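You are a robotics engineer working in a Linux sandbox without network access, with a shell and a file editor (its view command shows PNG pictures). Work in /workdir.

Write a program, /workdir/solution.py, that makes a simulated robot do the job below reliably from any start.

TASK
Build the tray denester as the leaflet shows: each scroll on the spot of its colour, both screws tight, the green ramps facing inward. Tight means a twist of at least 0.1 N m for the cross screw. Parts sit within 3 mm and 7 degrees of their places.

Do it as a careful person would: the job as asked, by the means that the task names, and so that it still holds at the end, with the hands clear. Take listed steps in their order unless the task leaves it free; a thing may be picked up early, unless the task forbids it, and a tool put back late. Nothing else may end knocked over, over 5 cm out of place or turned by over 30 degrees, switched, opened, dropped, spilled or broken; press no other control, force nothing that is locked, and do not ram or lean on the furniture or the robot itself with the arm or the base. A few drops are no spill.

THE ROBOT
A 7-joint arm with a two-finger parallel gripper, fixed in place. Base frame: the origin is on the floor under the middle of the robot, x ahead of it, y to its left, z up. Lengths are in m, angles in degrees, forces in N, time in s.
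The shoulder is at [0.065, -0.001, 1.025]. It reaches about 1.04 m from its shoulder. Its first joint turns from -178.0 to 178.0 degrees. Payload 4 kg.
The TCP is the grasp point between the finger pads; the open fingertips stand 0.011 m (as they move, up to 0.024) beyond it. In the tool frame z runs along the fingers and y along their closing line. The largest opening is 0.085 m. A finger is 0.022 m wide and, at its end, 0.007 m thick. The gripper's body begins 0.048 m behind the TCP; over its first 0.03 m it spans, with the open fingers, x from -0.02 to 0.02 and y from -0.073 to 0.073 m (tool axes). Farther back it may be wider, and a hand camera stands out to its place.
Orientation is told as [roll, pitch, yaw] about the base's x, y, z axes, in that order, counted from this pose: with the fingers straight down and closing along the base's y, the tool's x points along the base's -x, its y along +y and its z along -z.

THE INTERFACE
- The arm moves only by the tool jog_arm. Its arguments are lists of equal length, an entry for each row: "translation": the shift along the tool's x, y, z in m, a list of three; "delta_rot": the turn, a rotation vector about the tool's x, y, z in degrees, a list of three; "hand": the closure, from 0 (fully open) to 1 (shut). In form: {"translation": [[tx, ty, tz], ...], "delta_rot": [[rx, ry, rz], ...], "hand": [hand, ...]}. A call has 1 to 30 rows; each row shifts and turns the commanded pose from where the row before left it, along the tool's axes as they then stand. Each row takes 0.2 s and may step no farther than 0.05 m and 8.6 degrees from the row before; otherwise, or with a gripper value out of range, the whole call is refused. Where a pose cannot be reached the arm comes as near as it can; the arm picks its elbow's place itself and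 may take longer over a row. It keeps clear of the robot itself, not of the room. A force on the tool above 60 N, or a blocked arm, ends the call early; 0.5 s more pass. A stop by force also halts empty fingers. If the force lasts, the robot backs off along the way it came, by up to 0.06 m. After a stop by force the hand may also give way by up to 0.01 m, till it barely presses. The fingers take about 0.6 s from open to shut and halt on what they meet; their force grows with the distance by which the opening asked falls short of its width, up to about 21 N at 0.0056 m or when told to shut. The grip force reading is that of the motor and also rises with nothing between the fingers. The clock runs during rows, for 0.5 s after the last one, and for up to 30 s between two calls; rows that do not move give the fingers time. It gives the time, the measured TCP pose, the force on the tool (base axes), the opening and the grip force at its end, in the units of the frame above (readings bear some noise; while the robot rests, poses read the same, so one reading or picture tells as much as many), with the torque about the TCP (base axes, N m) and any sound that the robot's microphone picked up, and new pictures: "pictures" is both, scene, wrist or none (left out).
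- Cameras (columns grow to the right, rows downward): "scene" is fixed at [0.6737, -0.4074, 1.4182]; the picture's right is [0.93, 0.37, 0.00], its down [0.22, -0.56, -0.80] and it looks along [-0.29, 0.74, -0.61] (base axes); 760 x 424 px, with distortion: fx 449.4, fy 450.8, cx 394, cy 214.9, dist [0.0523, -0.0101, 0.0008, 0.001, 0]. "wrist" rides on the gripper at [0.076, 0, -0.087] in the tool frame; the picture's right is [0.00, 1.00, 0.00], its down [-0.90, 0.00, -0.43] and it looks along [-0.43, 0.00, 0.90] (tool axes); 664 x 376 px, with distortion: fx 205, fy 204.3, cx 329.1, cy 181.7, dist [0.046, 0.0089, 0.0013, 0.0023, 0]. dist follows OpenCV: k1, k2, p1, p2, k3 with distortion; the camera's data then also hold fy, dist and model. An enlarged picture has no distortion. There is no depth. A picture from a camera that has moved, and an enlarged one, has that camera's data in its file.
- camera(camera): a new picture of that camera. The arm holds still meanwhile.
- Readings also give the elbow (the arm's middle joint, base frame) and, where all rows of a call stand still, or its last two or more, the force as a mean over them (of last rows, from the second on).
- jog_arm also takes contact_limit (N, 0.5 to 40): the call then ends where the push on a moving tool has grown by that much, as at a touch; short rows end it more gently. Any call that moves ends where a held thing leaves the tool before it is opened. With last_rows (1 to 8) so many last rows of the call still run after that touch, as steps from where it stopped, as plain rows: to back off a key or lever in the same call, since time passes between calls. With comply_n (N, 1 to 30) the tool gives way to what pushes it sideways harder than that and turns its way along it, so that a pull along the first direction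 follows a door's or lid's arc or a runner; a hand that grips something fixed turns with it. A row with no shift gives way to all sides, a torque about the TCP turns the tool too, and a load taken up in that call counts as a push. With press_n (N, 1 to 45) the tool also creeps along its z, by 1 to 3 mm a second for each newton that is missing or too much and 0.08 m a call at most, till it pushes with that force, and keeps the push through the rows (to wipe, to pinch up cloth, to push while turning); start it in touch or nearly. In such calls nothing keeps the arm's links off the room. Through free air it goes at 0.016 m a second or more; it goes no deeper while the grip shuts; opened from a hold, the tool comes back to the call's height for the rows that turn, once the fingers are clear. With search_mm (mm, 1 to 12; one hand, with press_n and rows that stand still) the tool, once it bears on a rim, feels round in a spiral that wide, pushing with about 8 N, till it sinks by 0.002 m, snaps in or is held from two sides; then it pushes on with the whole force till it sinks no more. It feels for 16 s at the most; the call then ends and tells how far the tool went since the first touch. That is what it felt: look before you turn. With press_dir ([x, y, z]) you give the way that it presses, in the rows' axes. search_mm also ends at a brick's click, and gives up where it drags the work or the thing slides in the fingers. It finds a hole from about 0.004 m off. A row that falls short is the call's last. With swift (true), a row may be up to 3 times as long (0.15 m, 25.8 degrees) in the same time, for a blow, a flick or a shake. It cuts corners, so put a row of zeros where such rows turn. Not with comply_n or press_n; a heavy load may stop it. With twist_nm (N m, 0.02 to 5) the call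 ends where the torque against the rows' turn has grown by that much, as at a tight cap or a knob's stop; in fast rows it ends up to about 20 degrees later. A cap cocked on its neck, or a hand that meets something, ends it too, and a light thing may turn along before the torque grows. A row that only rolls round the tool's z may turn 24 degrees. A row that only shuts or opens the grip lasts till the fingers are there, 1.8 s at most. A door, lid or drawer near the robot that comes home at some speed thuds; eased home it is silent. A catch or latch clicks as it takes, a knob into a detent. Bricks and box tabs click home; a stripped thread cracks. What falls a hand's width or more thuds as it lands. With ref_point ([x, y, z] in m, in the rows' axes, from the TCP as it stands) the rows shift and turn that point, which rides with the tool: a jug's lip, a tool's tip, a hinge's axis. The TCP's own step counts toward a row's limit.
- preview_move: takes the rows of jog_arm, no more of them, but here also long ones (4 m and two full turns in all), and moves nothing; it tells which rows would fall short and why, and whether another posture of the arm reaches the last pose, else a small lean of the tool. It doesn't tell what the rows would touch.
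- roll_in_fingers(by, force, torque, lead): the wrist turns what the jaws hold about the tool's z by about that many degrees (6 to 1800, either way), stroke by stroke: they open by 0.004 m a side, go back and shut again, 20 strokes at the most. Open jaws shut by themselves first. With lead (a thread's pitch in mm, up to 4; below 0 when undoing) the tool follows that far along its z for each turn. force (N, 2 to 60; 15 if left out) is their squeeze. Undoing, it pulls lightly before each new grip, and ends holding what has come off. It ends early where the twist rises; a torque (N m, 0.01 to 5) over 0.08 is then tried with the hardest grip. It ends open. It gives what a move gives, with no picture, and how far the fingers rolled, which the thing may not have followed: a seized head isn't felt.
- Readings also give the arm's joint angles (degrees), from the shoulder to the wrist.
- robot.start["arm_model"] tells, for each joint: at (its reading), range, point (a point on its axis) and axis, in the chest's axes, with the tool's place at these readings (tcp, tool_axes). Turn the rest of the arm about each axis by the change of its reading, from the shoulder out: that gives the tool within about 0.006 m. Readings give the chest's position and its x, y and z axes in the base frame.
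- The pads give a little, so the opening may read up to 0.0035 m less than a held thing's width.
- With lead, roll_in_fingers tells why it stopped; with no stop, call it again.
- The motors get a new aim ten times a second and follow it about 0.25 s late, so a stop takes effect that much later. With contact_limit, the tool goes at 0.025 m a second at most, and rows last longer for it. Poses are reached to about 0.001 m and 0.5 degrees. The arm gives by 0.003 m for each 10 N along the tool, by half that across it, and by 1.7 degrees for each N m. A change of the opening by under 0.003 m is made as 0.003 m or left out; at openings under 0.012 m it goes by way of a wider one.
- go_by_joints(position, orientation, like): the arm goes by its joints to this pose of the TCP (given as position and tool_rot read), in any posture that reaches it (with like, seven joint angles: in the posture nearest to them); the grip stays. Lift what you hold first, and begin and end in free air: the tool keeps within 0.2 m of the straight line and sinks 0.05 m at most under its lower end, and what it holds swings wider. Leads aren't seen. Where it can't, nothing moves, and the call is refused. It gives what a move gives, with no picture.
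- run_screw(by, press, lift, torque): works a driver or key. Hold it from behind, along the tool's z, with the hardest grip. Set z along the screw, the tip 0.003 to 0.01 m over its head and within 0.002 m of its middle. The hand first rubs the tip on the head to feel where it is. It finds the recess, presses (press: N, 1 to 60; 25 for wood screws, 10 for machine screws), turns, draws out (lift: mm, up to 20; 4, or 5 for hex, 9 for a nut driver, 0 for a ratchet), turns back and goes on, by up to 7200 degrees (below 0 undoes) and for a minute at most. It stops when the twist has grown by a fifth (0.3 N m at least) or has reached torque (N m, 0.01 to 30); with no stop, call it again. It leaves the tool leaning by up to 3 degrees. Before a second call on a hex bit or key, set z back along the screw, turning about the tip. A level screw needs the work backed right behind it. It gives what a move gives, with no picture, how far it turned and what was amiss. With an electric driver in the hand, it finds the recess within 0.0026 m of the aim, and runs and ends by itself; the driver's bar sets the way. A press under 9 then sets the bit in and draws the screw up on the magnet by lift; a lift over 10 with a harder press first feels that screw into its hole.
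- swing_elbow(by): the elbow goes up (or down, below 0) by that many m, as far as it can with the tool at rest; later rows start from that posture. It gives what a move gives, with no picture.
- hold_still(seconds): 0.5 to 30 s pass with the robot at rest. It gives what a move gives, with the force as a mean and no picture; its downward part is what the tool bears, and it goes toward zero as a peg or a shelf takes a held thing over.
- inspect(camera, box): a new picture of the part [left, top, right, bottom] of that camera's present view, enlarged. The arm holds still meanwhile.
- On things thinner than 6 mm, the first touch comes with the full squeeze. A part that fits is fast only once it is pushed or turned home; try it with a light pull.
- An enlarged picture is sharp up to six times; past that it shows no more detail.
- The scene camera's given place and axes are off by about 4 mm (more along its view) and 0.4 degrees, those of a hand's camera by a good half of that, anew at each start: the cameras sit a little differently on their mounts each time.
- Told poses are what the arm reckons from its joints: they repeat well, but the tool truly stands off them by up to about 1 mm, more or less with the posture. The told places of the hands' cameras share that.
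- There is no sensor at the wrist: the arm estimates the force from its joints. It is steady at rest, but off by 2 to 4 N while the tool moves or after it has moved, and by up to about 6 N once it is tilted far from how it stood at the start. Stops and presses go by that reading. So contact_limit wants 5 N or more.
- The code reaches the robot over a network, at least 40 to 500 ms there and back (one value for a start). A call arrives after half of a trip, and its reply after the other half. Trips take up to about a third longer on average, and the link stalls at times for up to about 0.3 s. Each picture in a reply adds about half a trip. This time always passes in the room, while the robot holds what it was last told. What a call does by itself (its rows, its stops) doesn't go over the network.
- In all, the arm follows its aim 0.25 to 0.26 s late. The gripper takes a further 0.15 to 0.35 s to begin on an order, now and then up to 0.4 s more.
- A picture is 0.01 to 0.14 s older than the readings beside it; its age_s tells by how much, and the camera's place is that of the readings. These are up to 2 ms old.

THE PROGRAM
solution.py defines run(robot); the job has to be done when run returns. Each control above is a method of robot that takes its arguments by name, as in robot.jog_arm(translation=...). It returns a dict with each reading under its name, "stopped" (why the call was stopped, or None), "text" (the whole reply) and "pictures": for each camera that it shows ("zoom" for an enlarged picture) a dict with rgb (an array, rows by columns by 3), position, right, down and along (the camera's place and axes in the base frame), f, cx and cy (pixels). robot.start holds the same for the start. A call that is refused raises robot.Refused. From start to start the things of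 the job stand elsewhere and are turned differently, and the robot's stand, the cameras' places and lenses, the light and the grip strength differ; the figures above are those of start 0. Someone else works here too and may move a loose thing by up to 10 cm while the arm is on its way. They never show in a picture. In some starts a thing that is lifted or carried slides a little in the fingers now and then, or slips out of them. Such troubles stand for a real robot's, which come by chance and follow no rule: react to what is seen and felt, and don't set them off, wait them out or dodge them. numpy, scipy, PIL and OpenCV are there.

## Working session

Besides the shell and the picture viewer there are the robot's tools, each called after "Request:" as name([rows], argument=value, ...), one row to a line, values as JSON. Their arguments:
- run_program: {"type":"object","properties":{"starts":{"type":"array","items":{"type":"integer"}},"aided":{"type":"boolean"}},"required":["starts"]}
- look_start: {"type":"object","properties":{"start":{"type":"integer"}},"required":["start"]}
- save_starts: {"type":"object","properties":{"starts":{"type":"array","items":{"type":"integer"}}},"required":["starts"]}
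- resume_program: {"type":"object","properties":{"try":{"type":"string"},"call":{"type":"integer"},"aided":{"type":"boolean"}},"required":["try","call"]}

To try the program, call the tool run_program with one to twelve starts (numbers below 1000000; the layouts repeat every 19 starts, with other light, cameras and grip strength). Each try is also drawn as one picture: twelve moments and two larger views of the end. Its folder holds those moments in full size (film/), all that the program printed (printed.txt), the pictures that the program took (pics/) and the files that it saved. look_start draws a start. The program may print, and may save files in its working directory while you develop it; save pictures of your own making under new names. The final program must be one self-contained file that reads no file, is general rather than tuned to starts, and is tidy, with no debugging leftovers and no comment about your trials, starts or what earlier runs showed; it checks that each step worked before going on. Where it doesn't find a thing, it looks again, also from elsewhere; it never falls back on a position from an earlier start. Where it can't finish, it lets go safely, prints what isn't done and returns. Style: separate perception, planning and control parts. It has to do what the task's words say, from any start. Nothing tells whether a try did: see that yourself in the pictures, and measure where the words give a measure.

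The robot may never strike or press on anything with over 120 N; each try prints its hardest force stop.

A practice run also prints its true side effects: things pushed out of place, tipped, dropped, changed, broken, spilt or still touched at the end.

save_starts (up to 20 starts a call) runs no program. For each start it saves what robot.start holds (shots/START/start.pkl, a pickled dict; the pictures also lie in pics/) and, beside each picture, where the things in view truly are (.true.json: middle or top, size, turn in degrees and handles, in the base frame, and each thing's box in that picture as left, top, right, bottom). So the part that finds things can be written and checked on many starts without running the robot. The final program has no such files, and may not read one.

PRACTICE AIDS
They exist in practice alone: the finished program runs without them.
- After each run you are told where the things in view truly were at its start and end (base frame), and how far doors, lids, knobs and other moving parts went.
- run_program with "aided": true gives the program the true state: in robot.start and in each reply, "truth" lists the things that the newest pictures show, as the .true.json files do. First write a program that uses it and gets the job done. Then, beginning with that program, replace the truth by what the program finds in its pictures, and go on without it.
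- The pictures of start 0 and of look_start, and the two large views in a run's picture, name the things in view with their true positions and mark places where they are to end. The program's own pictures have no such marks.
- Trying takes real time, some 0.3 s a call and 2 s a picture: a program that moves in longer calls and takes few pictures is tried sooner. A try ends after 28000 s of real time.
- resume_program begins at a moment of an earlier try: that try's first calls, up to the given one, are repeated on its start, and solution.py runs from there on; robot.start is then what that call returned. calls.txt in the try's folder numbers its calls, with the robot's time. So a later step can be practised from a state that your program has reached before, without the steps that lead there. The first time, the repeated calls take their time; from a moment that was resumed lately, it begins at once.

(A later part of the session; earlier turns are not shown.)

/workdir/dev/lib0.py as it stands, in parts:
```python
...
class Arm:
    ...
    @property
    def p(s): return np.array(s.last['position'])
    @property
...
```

View /tmp/m1.png

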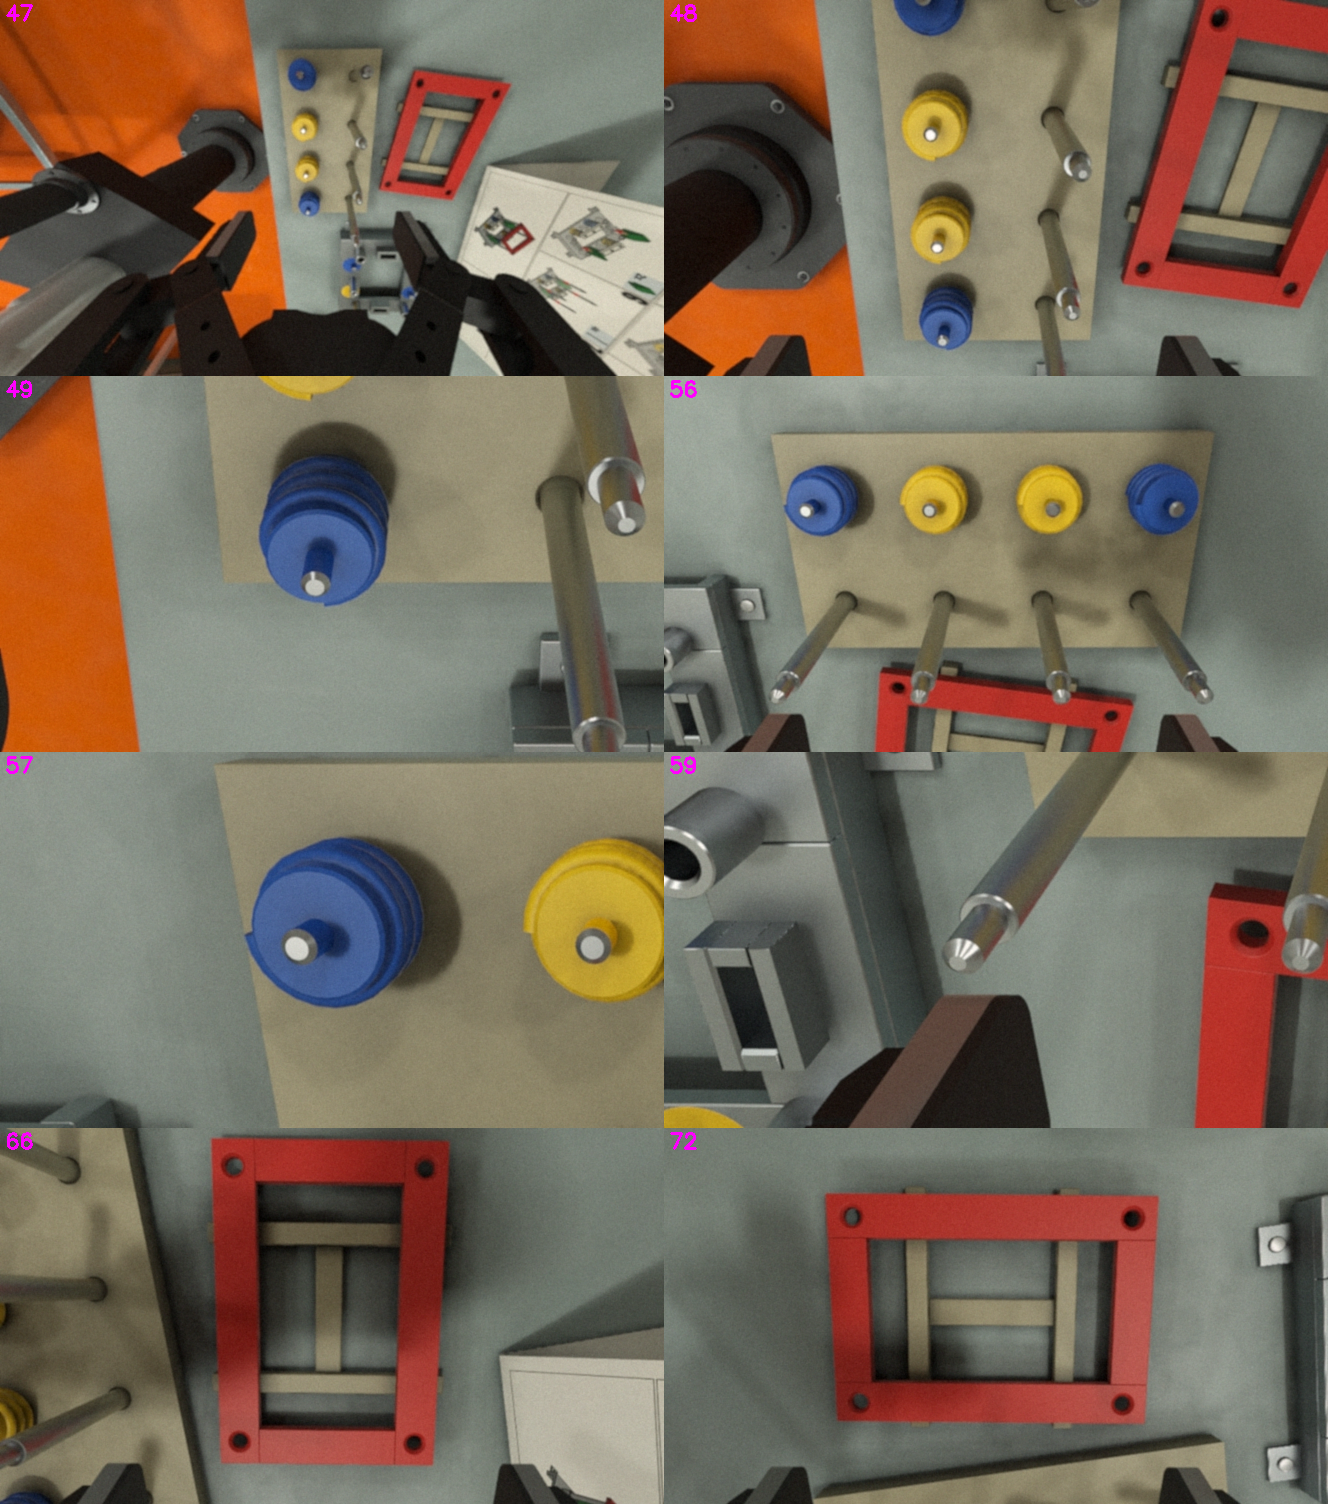

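View /tmp/m.png

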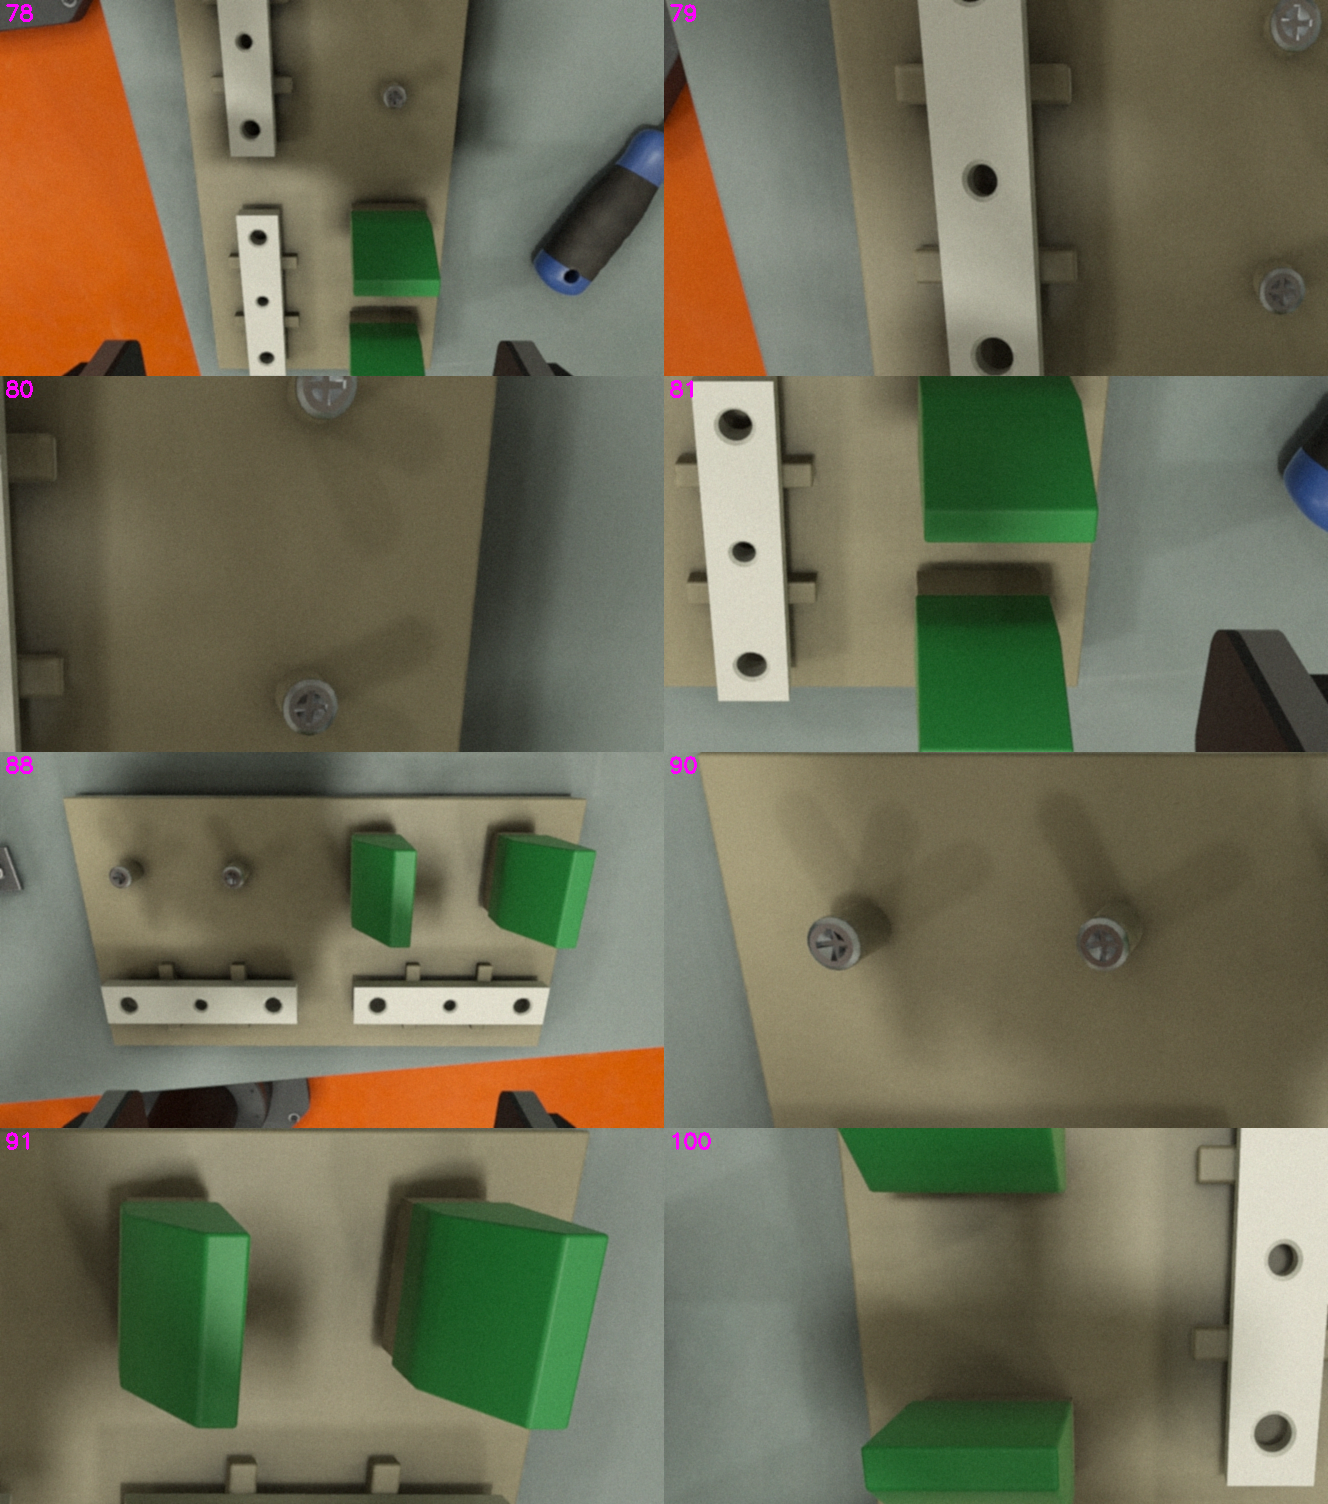

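```bash
cd /workdir; cat > dev/meas.py <<'EOF'
import numpy as np, cv2, pickle
from scipy.spatial.transform import Rotation as Rot
from scipy.optimize import least_squares
from scipy.ndimage import map_coordinates, gaussian_filter
class V:
    def __init__(s,e):
        p=e['pic']; s.e=e; s.rgb=p['rgb']; s.c=np.array(p['position'],float)
        A=np.array([p['right'],p['down'],p['along']],float).T
        U,_,W=np.linalg.svd(A); s.A=U@W
        s.f=p['f']; s.fy=p.get('fy',p['f']); s.cx=p['cx']; s.cy=p['cy']; s.dist=p.get('dist')
        s.img=gaussian_filter(s.rgb.astype(np.float32),(0.8,0.8,0))
    def proj(s,P,m=np.zeros(6),d=np.zeros(3)):
        x=(P-s.c-d)@s.A
        x=(x-m[:3])@Rot.from_rotvec(m[3:]).as_matrix()
        a,b=x[:,0]/x[:,2],x[:,1]/x[:,2]
        if s.dist is not None:
            k1,k2,p1,p2,k3=s.dist; r=a*a+b*b; g=1+k1*r+k2*r*r+k3*r**3
            a,b=a*g+2*p1*a*b+p2*(r+2*a*a),b*g+p1*(r+2*b*b)+2*p2*a*b
        return np.c_[s.cx+s.f*a,s.cy+s.fy*b]
    def ray(s,u,v,m=np.zeros(6)):
        d=s.A@Rot.from_rotvec(m[3:]).as_matrix()@np.array([(u-s.cx)/s.f,(v-s.cy)/s.fy,1]); return s.c+s.A@m[:3],d
    def edges(s,uv,n,rng):
        t=np.arange(-rng-1,rng+1.01,0.5)
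        tg=np.c_[-n[:,1],n[:,0]]
        prof=0
        for o in(-1,0,1):
            q=uv[:,None]+n[:,None]*t[None,:,None]+o*tg[:,None]
            prof=prof+np.stack([map_coordinates(s.img[...,c],[q[...,1],q[...,0]],order=1,mode='nearest') for c in range(3)],-1)/3
        g=np.linalg.norm(prof[:,4:]-prof[:,:-4],axis=2); t=t[2:-2]
        k=np.argmax(g*np.exp(-0.5*(t/rng/0.9)**2),1); ok=(k>0)&(k<len(t)-1); k=np.clip(k,1,len(t)-2); i=np.arange(len(k))
        a,b,c=g[i,k-1],g[i,k],g[i,k+1]
        off=t[k]+0.5*np.clip(0.5*(a-c)/np.minimum(a-2*b+c,-1e-6),-1,1)
        H,W=s.img.shape[:2]
        ok&=(b>12)&(uv[:,0]>rng+2)&(uv[:,0]<W-rng-3)&(uv[:,1]>rng+2)&(uv[:,1]<H-rng-3)
        return off,ok
def circ(x,y,z,r,n=40):
    a=np.linspace(0,2*np.pi,n,endpoint=False)
    return np.c_[x+r*np.cos(a),y+r*np.sin(a),z+0*a],np.c_[-np.sin(a),np.cos(a),0*a]
def line(a,b,n=12):
    a=np.array(a,float);b=np.array(b,float);t=np.linspace(0.1,0.9,n)[:,None]
    return a+(b-a)*t,np.tile((b-a)/np.linalg.norm(b-a),(n,1))
def rect(x,y,z,hx,hy,n=8):
    c=[(x-hx,y-hy,z),(x+hx,y-hy,z),(x+hx,y+hy,z),(x-hx,y+hy,z)]
    return cat([line(c[i],c[(i+1)%4],n) for i in range(4)])
def cat(L): return np.vstack([l[0] for l in L]),np.vstack([l[1] for l in L])
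def place(M,x,y,z,yaw):
    R=Rot.from_euler('z',yaw,degrees=True).as_matrix(); return M[0]@R.T+[x,y,z],M[1]@R.T
def fit(views,model,par,free,rngs,sig_d=0.0003,verbose=True):
    groups={}
    for v in views: v.g=groups.setdefault(tuple(np.round(v.c,3)),len(groups))
    for g in range(len(groups)):
        for a in 'xyz': par.setdefault(f'd{g}{a}',0.)
    free=list(free)+([f'd{g}{a}' for g in range(len(groups)) for a in 'xyz'] if sig_d else [])
    def get(p,v): return np.array([p['m%d'%i] for i in range(6)]),np.array([p[f'd{v.g}{a}'] for a in 'xyz'])
    for rng in rngs:
        P,T=model(par); obs=[]
        for v in views:
            uv=v.proj(P,*get(par,v)); t=v.proj(P+T*1e-4,*get(par,v))-uv; t/=np.linalg.norm(t,axis=1)[:,None]; n=np.c_[t[:,1],-t[:,0]]
            sc=v.f/np.linalg.norm(P.mean(0)-v.c)
            off,ok=v.edges(uv,n,max(2,int(rng*sc))); obs.append((ok,(uv+n*off[:,None])[ok],n[ok],sc))
        def res(x):
            p=dict(par); p.update(zip(free,x)); P,_=model(p)
            r=[np.sum((v.proj(P[ok],*get(p,v))-q)*n,1)/sc/1e-4 for v,(ok,q,n,sc) in zip(views,obs)]
            r=np.concatenate(r); s=max(1,rng*2000); r=np.sign(r)*s*np.sqrt(np.log1p((r/s)**2))
            pr=[p[k]/sig_d*5 for k in free if k[0]=='d' and k[1].isdigit()]+[p['m%d'%i]/0.003*5 for i in range(6)]
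            return np.r_[r,pr]
        o=least_squares(res,[par[k] for k in free],x_scale=[0.2 if 'yaw' in k else 0.001 for k in free],max_nfev=12)
        par.update(zip(free,o.x))
        if verbose: print(rng,len(o.fun),'med',np.median(abs(o.fun)).round(2))
    print({k:round(float(par[k])*(1 if 'yaw' in k else 1000),2) for k in free})
    for v in views: v.m,v.d=get(par,v)
    return par
def draw(views,P,fn='/tmp/m.png',cols=2):
    ims=[]
    for v in views:
        im=np.zeros((376,664,3),np.uint8); h,w=v.rgb.shape[:2]; im[:h,:w]=v.rgb[:376,:664,::-1]
        for u in v.proj(P,v.m,v.d):
            if abs(u).max()<3000: cv2.circle(im,tuple(int(a) for a in u*16),10,(255,0,255),-1,cv2.LINE_AA,4)
        ims.append(im)
    while len(ims)%cols: ims.append(ims[0]*0)
    cv2.imwrite(fn,np.vstack([np.hstack(ims[i:i+cols]) for i in range(0,len(ims),cols)]))
def tri(obs,m):
    A=0;b=0
    for v,u,w in obs:
        c,d=v.ray(u,w,m); c=c+getattr(v,'d',0); d/=np.linalg.norm(d); M=np.eye(3)-np.outer(d,d); A=A+M; b=b+M@c
    return np.linalg.solve(A,b)
EOF
cat > /tmp/b1.py <<'EOF'
import sys; sys.path.insert(0,'/workdir/dev')
from meas import *
L=pickle.load(open('/workdir/runs/003_start0/log.pkl','rb'))
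print(L[1]['keys'], {k:v for k,v in L[1]['pic'].items() if k!='rgb'},{k:v for k,v in L[0]['pic'].items() if k!='rgb'})
print([t['name'] for t in L[1]['truth']])
for e in L:
    for t in e['truth'] or []:
        if t['name'] not in ('blue scroll','yellow scroll','guide rod','bearing bar','end guide','top frame','parts board','cross screw'): print(t)
vs=[V(e) for e in L if e['name']=='base' and 'dist' not in e['pic']]
def discs(p): return place(cat([circ(i*p['sx'],j*p['sy'],0,p['r']) for i in(-1,1) for j in(-1,1)]),p['x'],p['y'],p['z'],p['yaw'])
par=dict(x=.495,y=.42,z=.77,yaw=-45,sx=.04,sy=.066,r=.019,**{f'm{i}':0. for i in range(6)})
fit(vs,discs,par,'x y z yaw sx sy r m0 m1 m2 m3 m4 m5'.split(),[.006,.004,.002,.001,.0005,.0005])
pickle.dump(par,open('/tmp/par.pkl','wb'))
EOF
python3 /tmp/b1.py 2>&1 | sort -u | head -40
```

```text
0.0005 527 med 1.69
0.0005 551 med 1.78
0.001 579 med 2.73
0.002 653 med 4.45
0.004 840 med 8.13
0.006 901 med 12.76
['blue scroll', 'blue scroll', 'yellow scroll', 'yellow scroll', 'guide rod', 'guide rod', 'guide rod', 'guide rod', 'bearing bar', 'end guide', 'bearing bar', 'end guide', 'top frame', 'cross screw', 'cross screw', 'leaflet']
['stopped', 'text', '2.52 times; it has an f, cx and cy of its own', 'truth', 'pictures'] {'position': array([0.4396, 0.474 , 1.0335]), 'right': array([7.073e-01, 7.069e-01, 3.000e-04]), 'down': array([ 0.6373, -0.6379,  0.4324]), 'along': array([ 0.3058, -0.3057, -0.9017]), 'f': 516.1, 'cx': 331.6, 'cy': 266.2, 'age_s': 0.082} {'position': array([0.4396, 0.474 , 1.0336]), 'right': array([7.073e-01, 7.069e-01, 4.000e-04]), 'down': array([ 0.6373, -0.6379,  0.4324]), 'along': array([ 0.3059, -0.3056, -0.9017]), 'f': 205.0, 'cx': 329.1, 'cy': 181.7, 'fy': 204.3, 'dist': array([0.046 , 0.0089, 0.0013, 0.0023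, 0.    ]), 'model': 'radial', 'age_s': 0.1}
{'name': 'cross screwdriver', 'centre': [0.75, 0.273, 0.755], 'size': [0.204, 0.034, 0.031], 'yaw': 100.0, 'tilt': 0, 'foot_top_z': [0.74, 0.771], 'handles': [[0.76, 0.218, 0.755]]}
{'name': 'hoop rest', 'centre': [0.32, 0.682, 0.746], 'size': [0.102, 0.144, 0.012], 'yaw': -53.0, 'tilt': 0, 'foot_top_z': [0.74, 0.752]}
{'name': 'leaflet', 'centre': [0.642, 0.652, 0.873], 'size': [0.42, 0.193, 0.265], 'yaw': -43.0, 'tilt': 0, 'foot_top_z': [0.74, 1.005]}
{'x': 498.46, 'y': 422.03, 'z': 778.61, 'yaw': -45.26, 'sx': 39.78, 'sy': 64.55, 'r': 17.86, 'm0': 2.97, 'm1': 1.1, 'm2': 0.26, 'm3': -0.75, 'm4': 1.1, 'm5': 0.22, 'd0x': -0.02, 'd0y': 0.13, 'd0z': -0.02, 'd1x': 0.02, 'd1y': 0.01, 'd1z': 0.0, 'd2x': 0.12, 'd2y': 0.01, 'd2z': -0.05, 'd3x': -0.12, 'd3y': -0.15, 'd3z': 0.06}
```

```bash
cd /workdir; cat > /tmp/b1.py <<'EOF'
import sys; sys.path.insert(0,'/workdir/dev')
from meas import *
L=pickle.load(open('/workdir/runs/003_start0/log.pkl','rb'))
vs=[V(e) for e in L if e['name']=='base' and 'dist' not in e['pic']]
for v in vs:
    im=v.img; v.img0=im; v.img=np.stack([im[...,2]-im[...,0]]*3,-1)
def discs(p): return place(cat([circ(i*p['sx'],j*p['sy'],0,p['r']) for i in(-1,1) for j in(-1,1)]),p['x'],p['y'],p['z'],p['yaw'])
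par=dict(x=.4985,y=.422,z=.775,yaw=-45,sx=.04,sy=.066,r=.019,**{f'm{i}':0. for i in range(6)})
fit(vs,discs,par,'x y z yaw sx sy r m0 m1 m2 m3 m4 m5'.split(),[.006,.006,.004,.003,.002,.001,.0005,.0005])
pickle.dump(par,open('/tmp/par.pkl','wb'))
draw([vs[i] for i in (0,5,10,15)],discs(par)[0])
EOF
python3 /tmp/b1.py
```

```text
0.006 514 med 12.18
0.006 844 med 10.77
0.004 854 med 8.66
0.003 811 med 6.86
0.002 668 med 4.34
0.001 542 med 2.47
0.0005 510 med 1.71
0.0005 491 med 1.58
{'x': 497.23, 'y': 427.09, 'z': 778.61, 'yaw': -45.2, 'sx': 39.5, 'sy': 63.55, 'r': 13.74, 'm0': 2.23, 'm1': 0.83, 'm2': -0.29, 'm3': -0.99, 'm4': 1.51, 'm5': 0.25, 'd0x': -0.15, 'd0y': 0.08, 'd0z': -0.02, 'd1x': 0.0, 'd1y': -0.01, 'd1z': -0.03, 'd2x': 0.06, 'd2y': 0.15, 'd2z': 0.05, 'd3x': 0.09, 'd3y': -0.23, 'd3z': -0.0}
```

View /tmp/m.png

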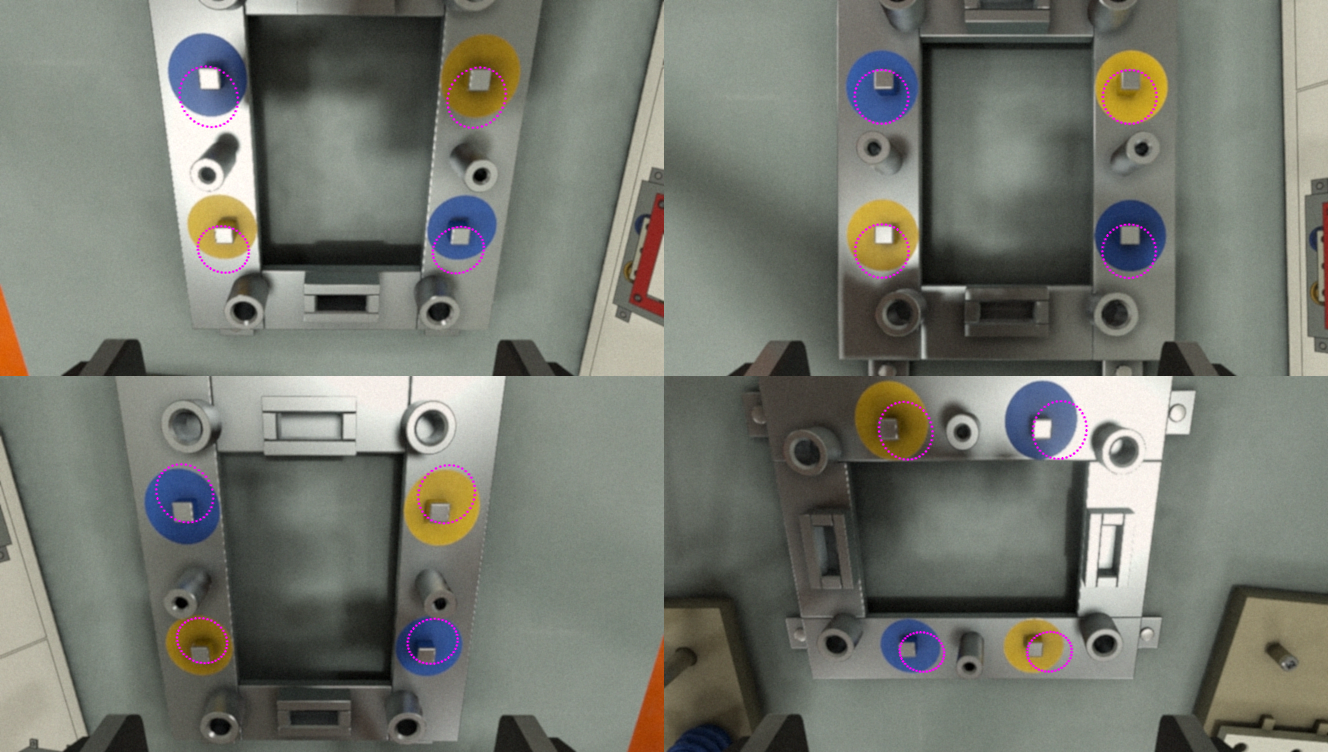

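```bash
cd /workdir; cat > /tmp/b1.py <<'EOF'
import sys; sys.path.insert(0,'/workdir/dev')
from meas import *
L=pickle.load(open('/workdir/runs/003_start0/log.pkl','rb'))
vs=[V(e) for e in L if e['name']=='base' and 'dist' not in e['pic']]
for v in vs:
    im=v.img; v.img0=im; v.img=np.stack([im[...,2]-im[...,0]]*3,-1)
def discs(p): return place(cat([circ(i*p['sx'],j*p['sy'],0,p['r']) for i in(-1,1) for j in(-1,1)]),p['x'],p['y'],p['z'],p['yaw'])
par=dict(x=.492,y=.432,z=.775,yaw=-45,sx=.04,sy=.066,r=.019,**{f'm{i}':0. for i in range(6)})
fit(vs,discs,par,'x y z yaw m0 m1 m2'.split(),[.006,.006,.004])
fit(vs,discs,par,'x y z yaw sx sy r m0 m1 m2 m3 m4 m5'.split(),[.003,.002,.001,.0005,.0005])
pickle.dump(par,open('/tmp/par.pkl','wb'))
R=Rot.from_euler('z',par['yaw'],degrees=True).as_matrix()
def loc(o):
    P=tri([(vs[i],u,w) for i,u,w in o],vs[0].m); return np.round((P-[par['x'],par['y'],par['z']])@R*1000,1)
print('peg',loc([(0,209,78),(5,220,79),(10,439,510-376),(15,1036-664,650-376)]))
print('peg',loc([(0,209,78),(5,220,79),(10,426,654-376),(15,908-664,650-376)]))
print('post',loc([(0,207,174),(5,209,148),(10,439,602-376),(15,969-664,665-376)]))
print('bush',loc([(0,244,311),(5,233,314),(10,430,426-376),(15,1102-664,642-376)]))
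print('slot',loc([(0,342,303),(5,342,316),(10,309,425-376),(15,1108-664,548-376)]))
print('plate corner',loc([(0,191,328),(5,175,358),(15,1134-664,678-376)]))
print('open corner',loc([(0,262,270),(5,257,286),(10,404,452-376),(15,1077-664,617-376)]))
EOF
python3 /tmp/b1.py
```

```text
0.006 1169 med 4.42
0.006 1312 med 3.94
0.004 1339 med 3.78
{'x': 492.34, 'y': 434.13, 'z': 768.61, 'yaw': -45.22, 'm0': 3.37, 'm1': 1.32, 'm2': -0.99, 'd0x': -0.12, 'd0y': 0.07, 'd0z': 0.16, 'd1x': -0.01, 'd1y': 0.04, 'd1z': -0.31, 'd2x': 0.09, 'd2y': 0.04, 'd2z': 0.03, 'd3x': 0.04, 'd3y': -0.15, 'd3z': 0.12}
0.003 1349 med 0.7
0.002 1357 med 0.69
0.001 1372 med 0.65
0.0005 1374 med 0.6
0.0005 1373 med 0.59
{'x': 492.32, 'y': 434.04, 'z': 768.67, 'yaw': -45.22, 'sx': 39.38, 'sy': 66.15, 'r': 19.06, 'm0': 3.09, 'm1': -0.1, 'm2': -0.69, 'm3': -4.83, 'm4': 0.73, 'm5': 0.04, 'd0x': -0.05, 'd0y': -0.03, 'd0z': 0.21, 'd1x': -0.01, 'd1y': 0.02, 'd1z': -0.15, 'd2x': -0.03, 'd2y': 0.01, 'd2z': 0.01, 'd3x': 0.08, 'd3y': 0.0, 'd3z': -0.08}
peg [  3.  -57.   31.5]
peg [-39.2 -63.1  10.4]
post [  0.1 -63.2  31.3]
bush [ 79.1 -53.4  21.9]
slot [79.7  0.3 12.1]
plate corner [106.1 -90.6  -1.7]
open corner [ 66.2 -45.7  -0.6]
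```

```bash
cd /workdir; cat > /tmp/b2.py <<'EOF'
import sys; sys.path.insert(0,'/workdir/dev')
from meas import *
L=pickle.load(open('/workdir/runs/003_start0/log.pkl','rb'))
vs=[V(e) for e in L if e['name']=='base' and 'dist' not in e['pic']]
par=pickle.load(open('/tmp/par.pkl','rb'))
S=[(i,j) for i in(-1,1) for j in(-1,1)]
W=lambda M,p: place(M,p['x'],p['y'],p['z'],p['yaw'])
allP=[]
def go(f,**init):
    par.update({k:v/1000 for k,v in init.items()})
    fit(vs,lambda p:W(f(p),p),par,list(init),[.001,.0007,.0005,.0005],sig_d=0,verbose=False); allP.append(W(f(par),par)[0])
go(lambda p:cat([rect(i*p['px'],j*p['py'],p['pz'],p['ph'],p['ph'],4) for i,j in S]),px=39.3,py=63,pz=10,ph=5)
go(lambda p:cat([circ(0,j*p['oy'],p['oz'],p['or'],24) for j in(-1,1)]),oy=63,oz=31.3,**{'or':7.5})
go(lambda p:cat([circ(0,j*p['oy'],p['oz'],p['or'],24) for j in(-1,1)]),oy=63,oz=31.3,**{'or':4})
go(lambda p:cat([circ(i*p['bx'],j*p['by'],p['bz'],p['br'],24) for i,j in S]),bx=79,by=53.2,bz=22,br=11)
go(lambda p:cat([circ(i*p['bx'],j*p['by'],p['bz'],p['br'],24) for i,j in S]),bx=79,by=53.2,bz=22,br=7.5)
go(lambda p:cat([rect(i*p['tx'],0,p['tz'],p['thx'],p['thy']) for i in(-1,1)]),tx=79.7,tz=12,thx=11,thy=21)
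go(lambda p:cat([rect(i*p['tx'],0,p['tz'],p['thx'],p['thy']) for i in(-1,1)]),tx=79.7,tz=12,thx=5.5,thy=14)
go(lambda p:rect(0,0,p['lz'],p['lx'],p['ly'],30),lx=105.5,ly=90,lz=0)
go(lambda p:rect(0,0,p['lz'],p['lx'],p['ly'],30),lx=66,ly=46,lz=0)
draw([vs[i] for i in (10,11,8,18)],np.vstack(allP))
EOF
python3 /tmp/b2.py
```

```text
{'px': 39.38, 'py': 63.02, 'pz': 11.22, 'ph': 4.64}
{'oy': 62.92, 'oz': 33.74, 'or': 7.44}
{'oy': 62.96, 'oz': 32.23, 'or': 3.14}
{'bx': 78.96, 'by': 53.3, 'bz': 24.11, 'br': 10.64}
{'bx': 78.5, 'by': 52.77, 'bz': 23.51, 'br': 6.42}
{'tx': 78.53, 'tz': 15.19, 'thx': 12.01, 'thy': 21.06}
{'tx': 79.52, 'tz': 12.81, 'thx': 5.46, 'thy': 14.14}
{'lx': 105.48, 'ly': 89.78, 'lz': -0.2}
{'lx': 66.46, 'ly': 46.75, 'lz': -1.34}
```

View /tmp/m.png

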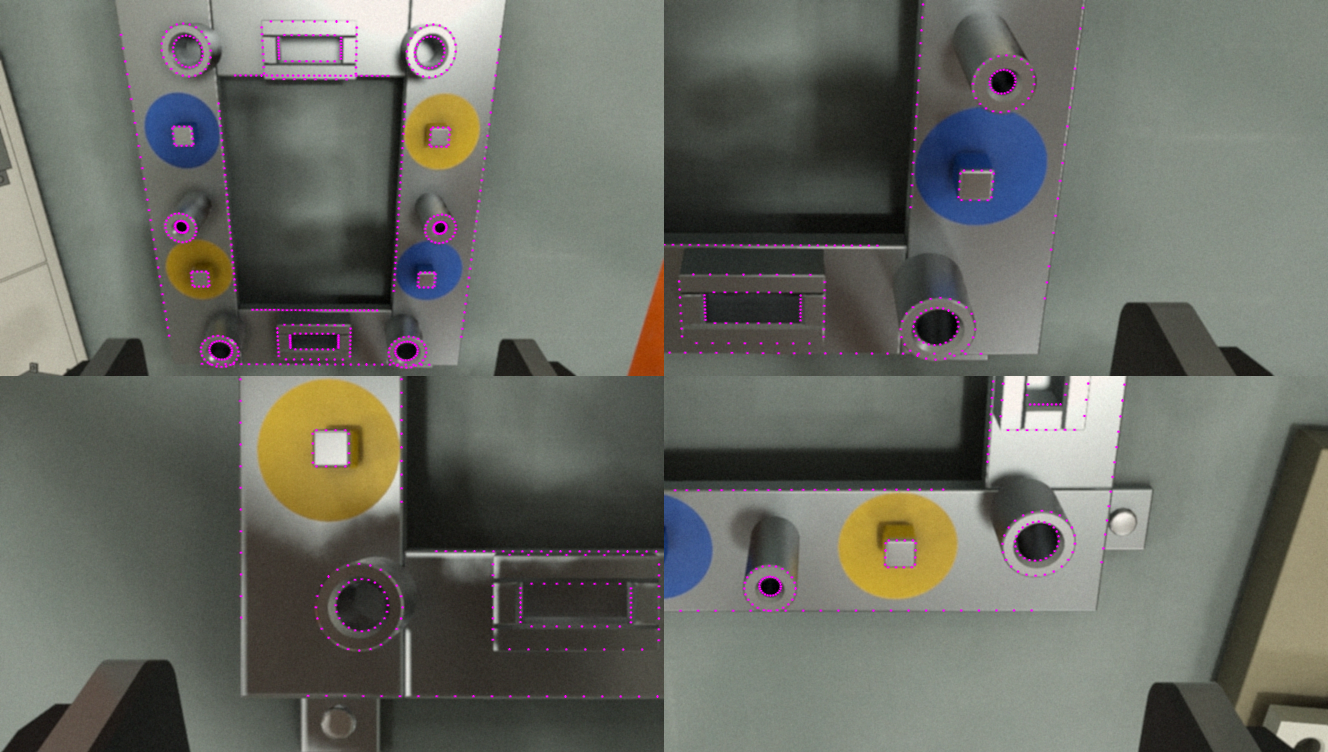

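```bash
cd /workdir; cat > /tmp/b3.py <<'EOF'
import sys; sys.path.insert(0,'/workdir/dev')
from meas import *
L=pickle.load(open('/workdir/runs/003_start0/log.pkl','rb'))
par0=pickle.load(open('/tmp/par.pkl','rb'))
S=[(i,j) for i in(-1,1) for j in(-1,1)]
W=lambda M,p: place(M,p['x'],p['y'],p['z'],p['yaw'])
def start(name,**k):
    global vs,par,allP
    vs=[V(e) for e in L if e['name']==name and 'dist' not in e['pic']]
    par={f'm{i}':par0[f'm{i}'] for i in range(6)}; par.update(k); allP=[]
def go(f,extra='',rng=(.0012,.0008,.0005,.0005),**init):
    par.update({k:v/1000 for k,v in init.items()})
    fit(vs,lambda p:W(f(p),p),par,list(init)+extra.split(),rng,sig_d=0,verbose=False); allP.append(W(f(par),par)[0])
start('A',x=.202,y=.561,z=.7605,yaw=-45)
go(lambda p:rect(0,0,0,.13,.07,30),'x y z yaw',rng=(.003,.002,.001,.0005))
U=[-1.5,-.5,.5,1.5]
go(lambda p:cat([circ(p['u0']+p['su']*k,p['n0'],p['h'],p['r'],24) for k in U]),u0=0,su=66,n0=-35,h=48,r=2.6)
go(lambda p:cat([circ(p['u0']+p['su']*k,p['n0'],p['h'],p['r'],24) for k in U]),u0=0,su=66,n0=-35,h=46,r=4)
go(lambda p:cat([circ(p['u0']+p['su']*k,p['n0'],p['h'],p['r'],24) for k in U]),u0=0,su=66,n0=-35,h=33,r=15)
go(lambda p:cat([circ(p['u0']+p['su']*k,p['n0'],p['h'],p['r'],24) for k in U]),u0=0,su=66,n0=35,h=124,r=2)
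go(lambda p:cat([circ(p['u0']+p['su']*k,p['n0'],p['h'],p['r'],24) for k in U]),u0=0,su=66,n0=35,h=109,r=6)
A=[vs[i] for i in (1,2,4,6)]; draw(A,np.vstack(allP),'/tmp/m1.png')
start('F',x=.32,y=.682,z=.7625,yaw=-53)
go(lambda p:rect(0,0,0,p['a'],p['b'],30),'x y z yaw',rng=(.003,.002,.001,.0005),a=94,b=66)
go(lambda p:rect(0,0,0,p['a'],p['b'],30),rng=(.003,.002,.001,.0005),a=70,b=41)
go(lambda p:cat([circ(i*p['a'],j*p['b'],0,p['r'],24) for i,j in S]),a=79,b=53,r=6)
go(lambda p:cat([circ(i*p['a'],j*p['b'],-.001,p['r'],24) for i,j in S]),a=79,b=53,r=4.4)
draw(vs,np.vstack(allP),'/tmp/m2.png')
start('B',x=.617,y=.139,z=.7605,yaw=-51)
go(lambda p:rect(0,0,0,.13,.07,30),'x y z yaw',rng=(.003,.002,.001,.0005))
go(lambda p:cat([rect(p['u0']+i*p['su'],p['n0'],p['h'],p['a'],p['b']) for i in(-1,1)]),rng=(.002,.001,.0005),u0=1,su=69,n0=-35,h=17,a=53,b=11)
go(lambda p:cat([circ(p['u0']+i*p['su']+k*p['k'],p['n0'],p['h'],p['r']) for i,k in S]),k=39.4,r=5.5)
go(lambda p:cat([circ(p['u0']+i*p['su'],p['n0'],p['h'],p['r']) for i in (-1,1)]),r=4.5)
go(lambda p:cat([circ(p[k],p['n0'],p['h'],p['r']) for k in('a','b')]),a=-99.6,b=-45,n0=34.5,h=19,r=5.5)
go(lambda p:cat([rect(p[k],p['n0'],p['h'],p['w'],p['l']) for k in('a','b')]),rng=(.003,.002,.001,.0005),a=33,b=103,n0=35,h=68,w=4,l=20)
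draw([vs[i] for i in (3,4,6,7)],np.vstack(allP),'/tmp/m.png')
a=cv2.imread('/tmp/m1.png');b=cv2.imread('/tmp/m2.png');c=cv2.imread('/tmp/m.png');cv2.imwrite('/tmp/m.png',np.vstack([a,b,c]))
EOF
python3 /tmp/b3.py
```

```text
{'x': 203.53, 'y': 561.28, 'z': 754.01, 'yaw': -44.82}
{'u0': -0.19, 'su': 65.16, 'n0': -35.67, 'h': 51.76, 'r': 2.51}
{'u0': -0.13, 'su': 65.08, 'n0': -35.64, 'h': 49.97, 'r': 3.92}
{'u0': 0.51, 'su': 65.5, 'n0': -35.54, 'h': 35.94, 'r': 14.91}
{'u0': 0.05, 'su': 66.55, 'n0': 36.37, 'h': 122.29, 'r': 1.59}
{'u0': 0.05, 'su': 65.08, 'n0': 33.41, 'h': 110.27, 'r': 5.85}
{'a': 95.78, 'b': 67.28, 'x': 320.61, 'y': 681.54, 'z': 750.04, 'yaw': -53.68}
{'a': 73.42, 'b': 42.37}
{'a': 80.92, 'b': 54.56, 'r': 4.73}
{'a': 81.23, 'b': 54.84, 'r': 4.8}
{'x': 617.4, 'y': 138.71, 'z': 753.8, 'yaw': -51.33}
{'u0': 1.01, 'su': 67.94, 'n0': -34.16, 'h': 21.22, 'a': 52.29, 'b': 11.02}
{'k': 39.27, 'r': 4.57}
{'r': 3.36}
{'a': -97.73, 'b': -43.53, 'n0': 34.65, 'h': 24.06, 'r': 5.25}
{'a': 32.55, 'b': 101.66, 'n0': 34.61, 'h': 71.78, 'w': 4.11, 'l': 19.48}
```

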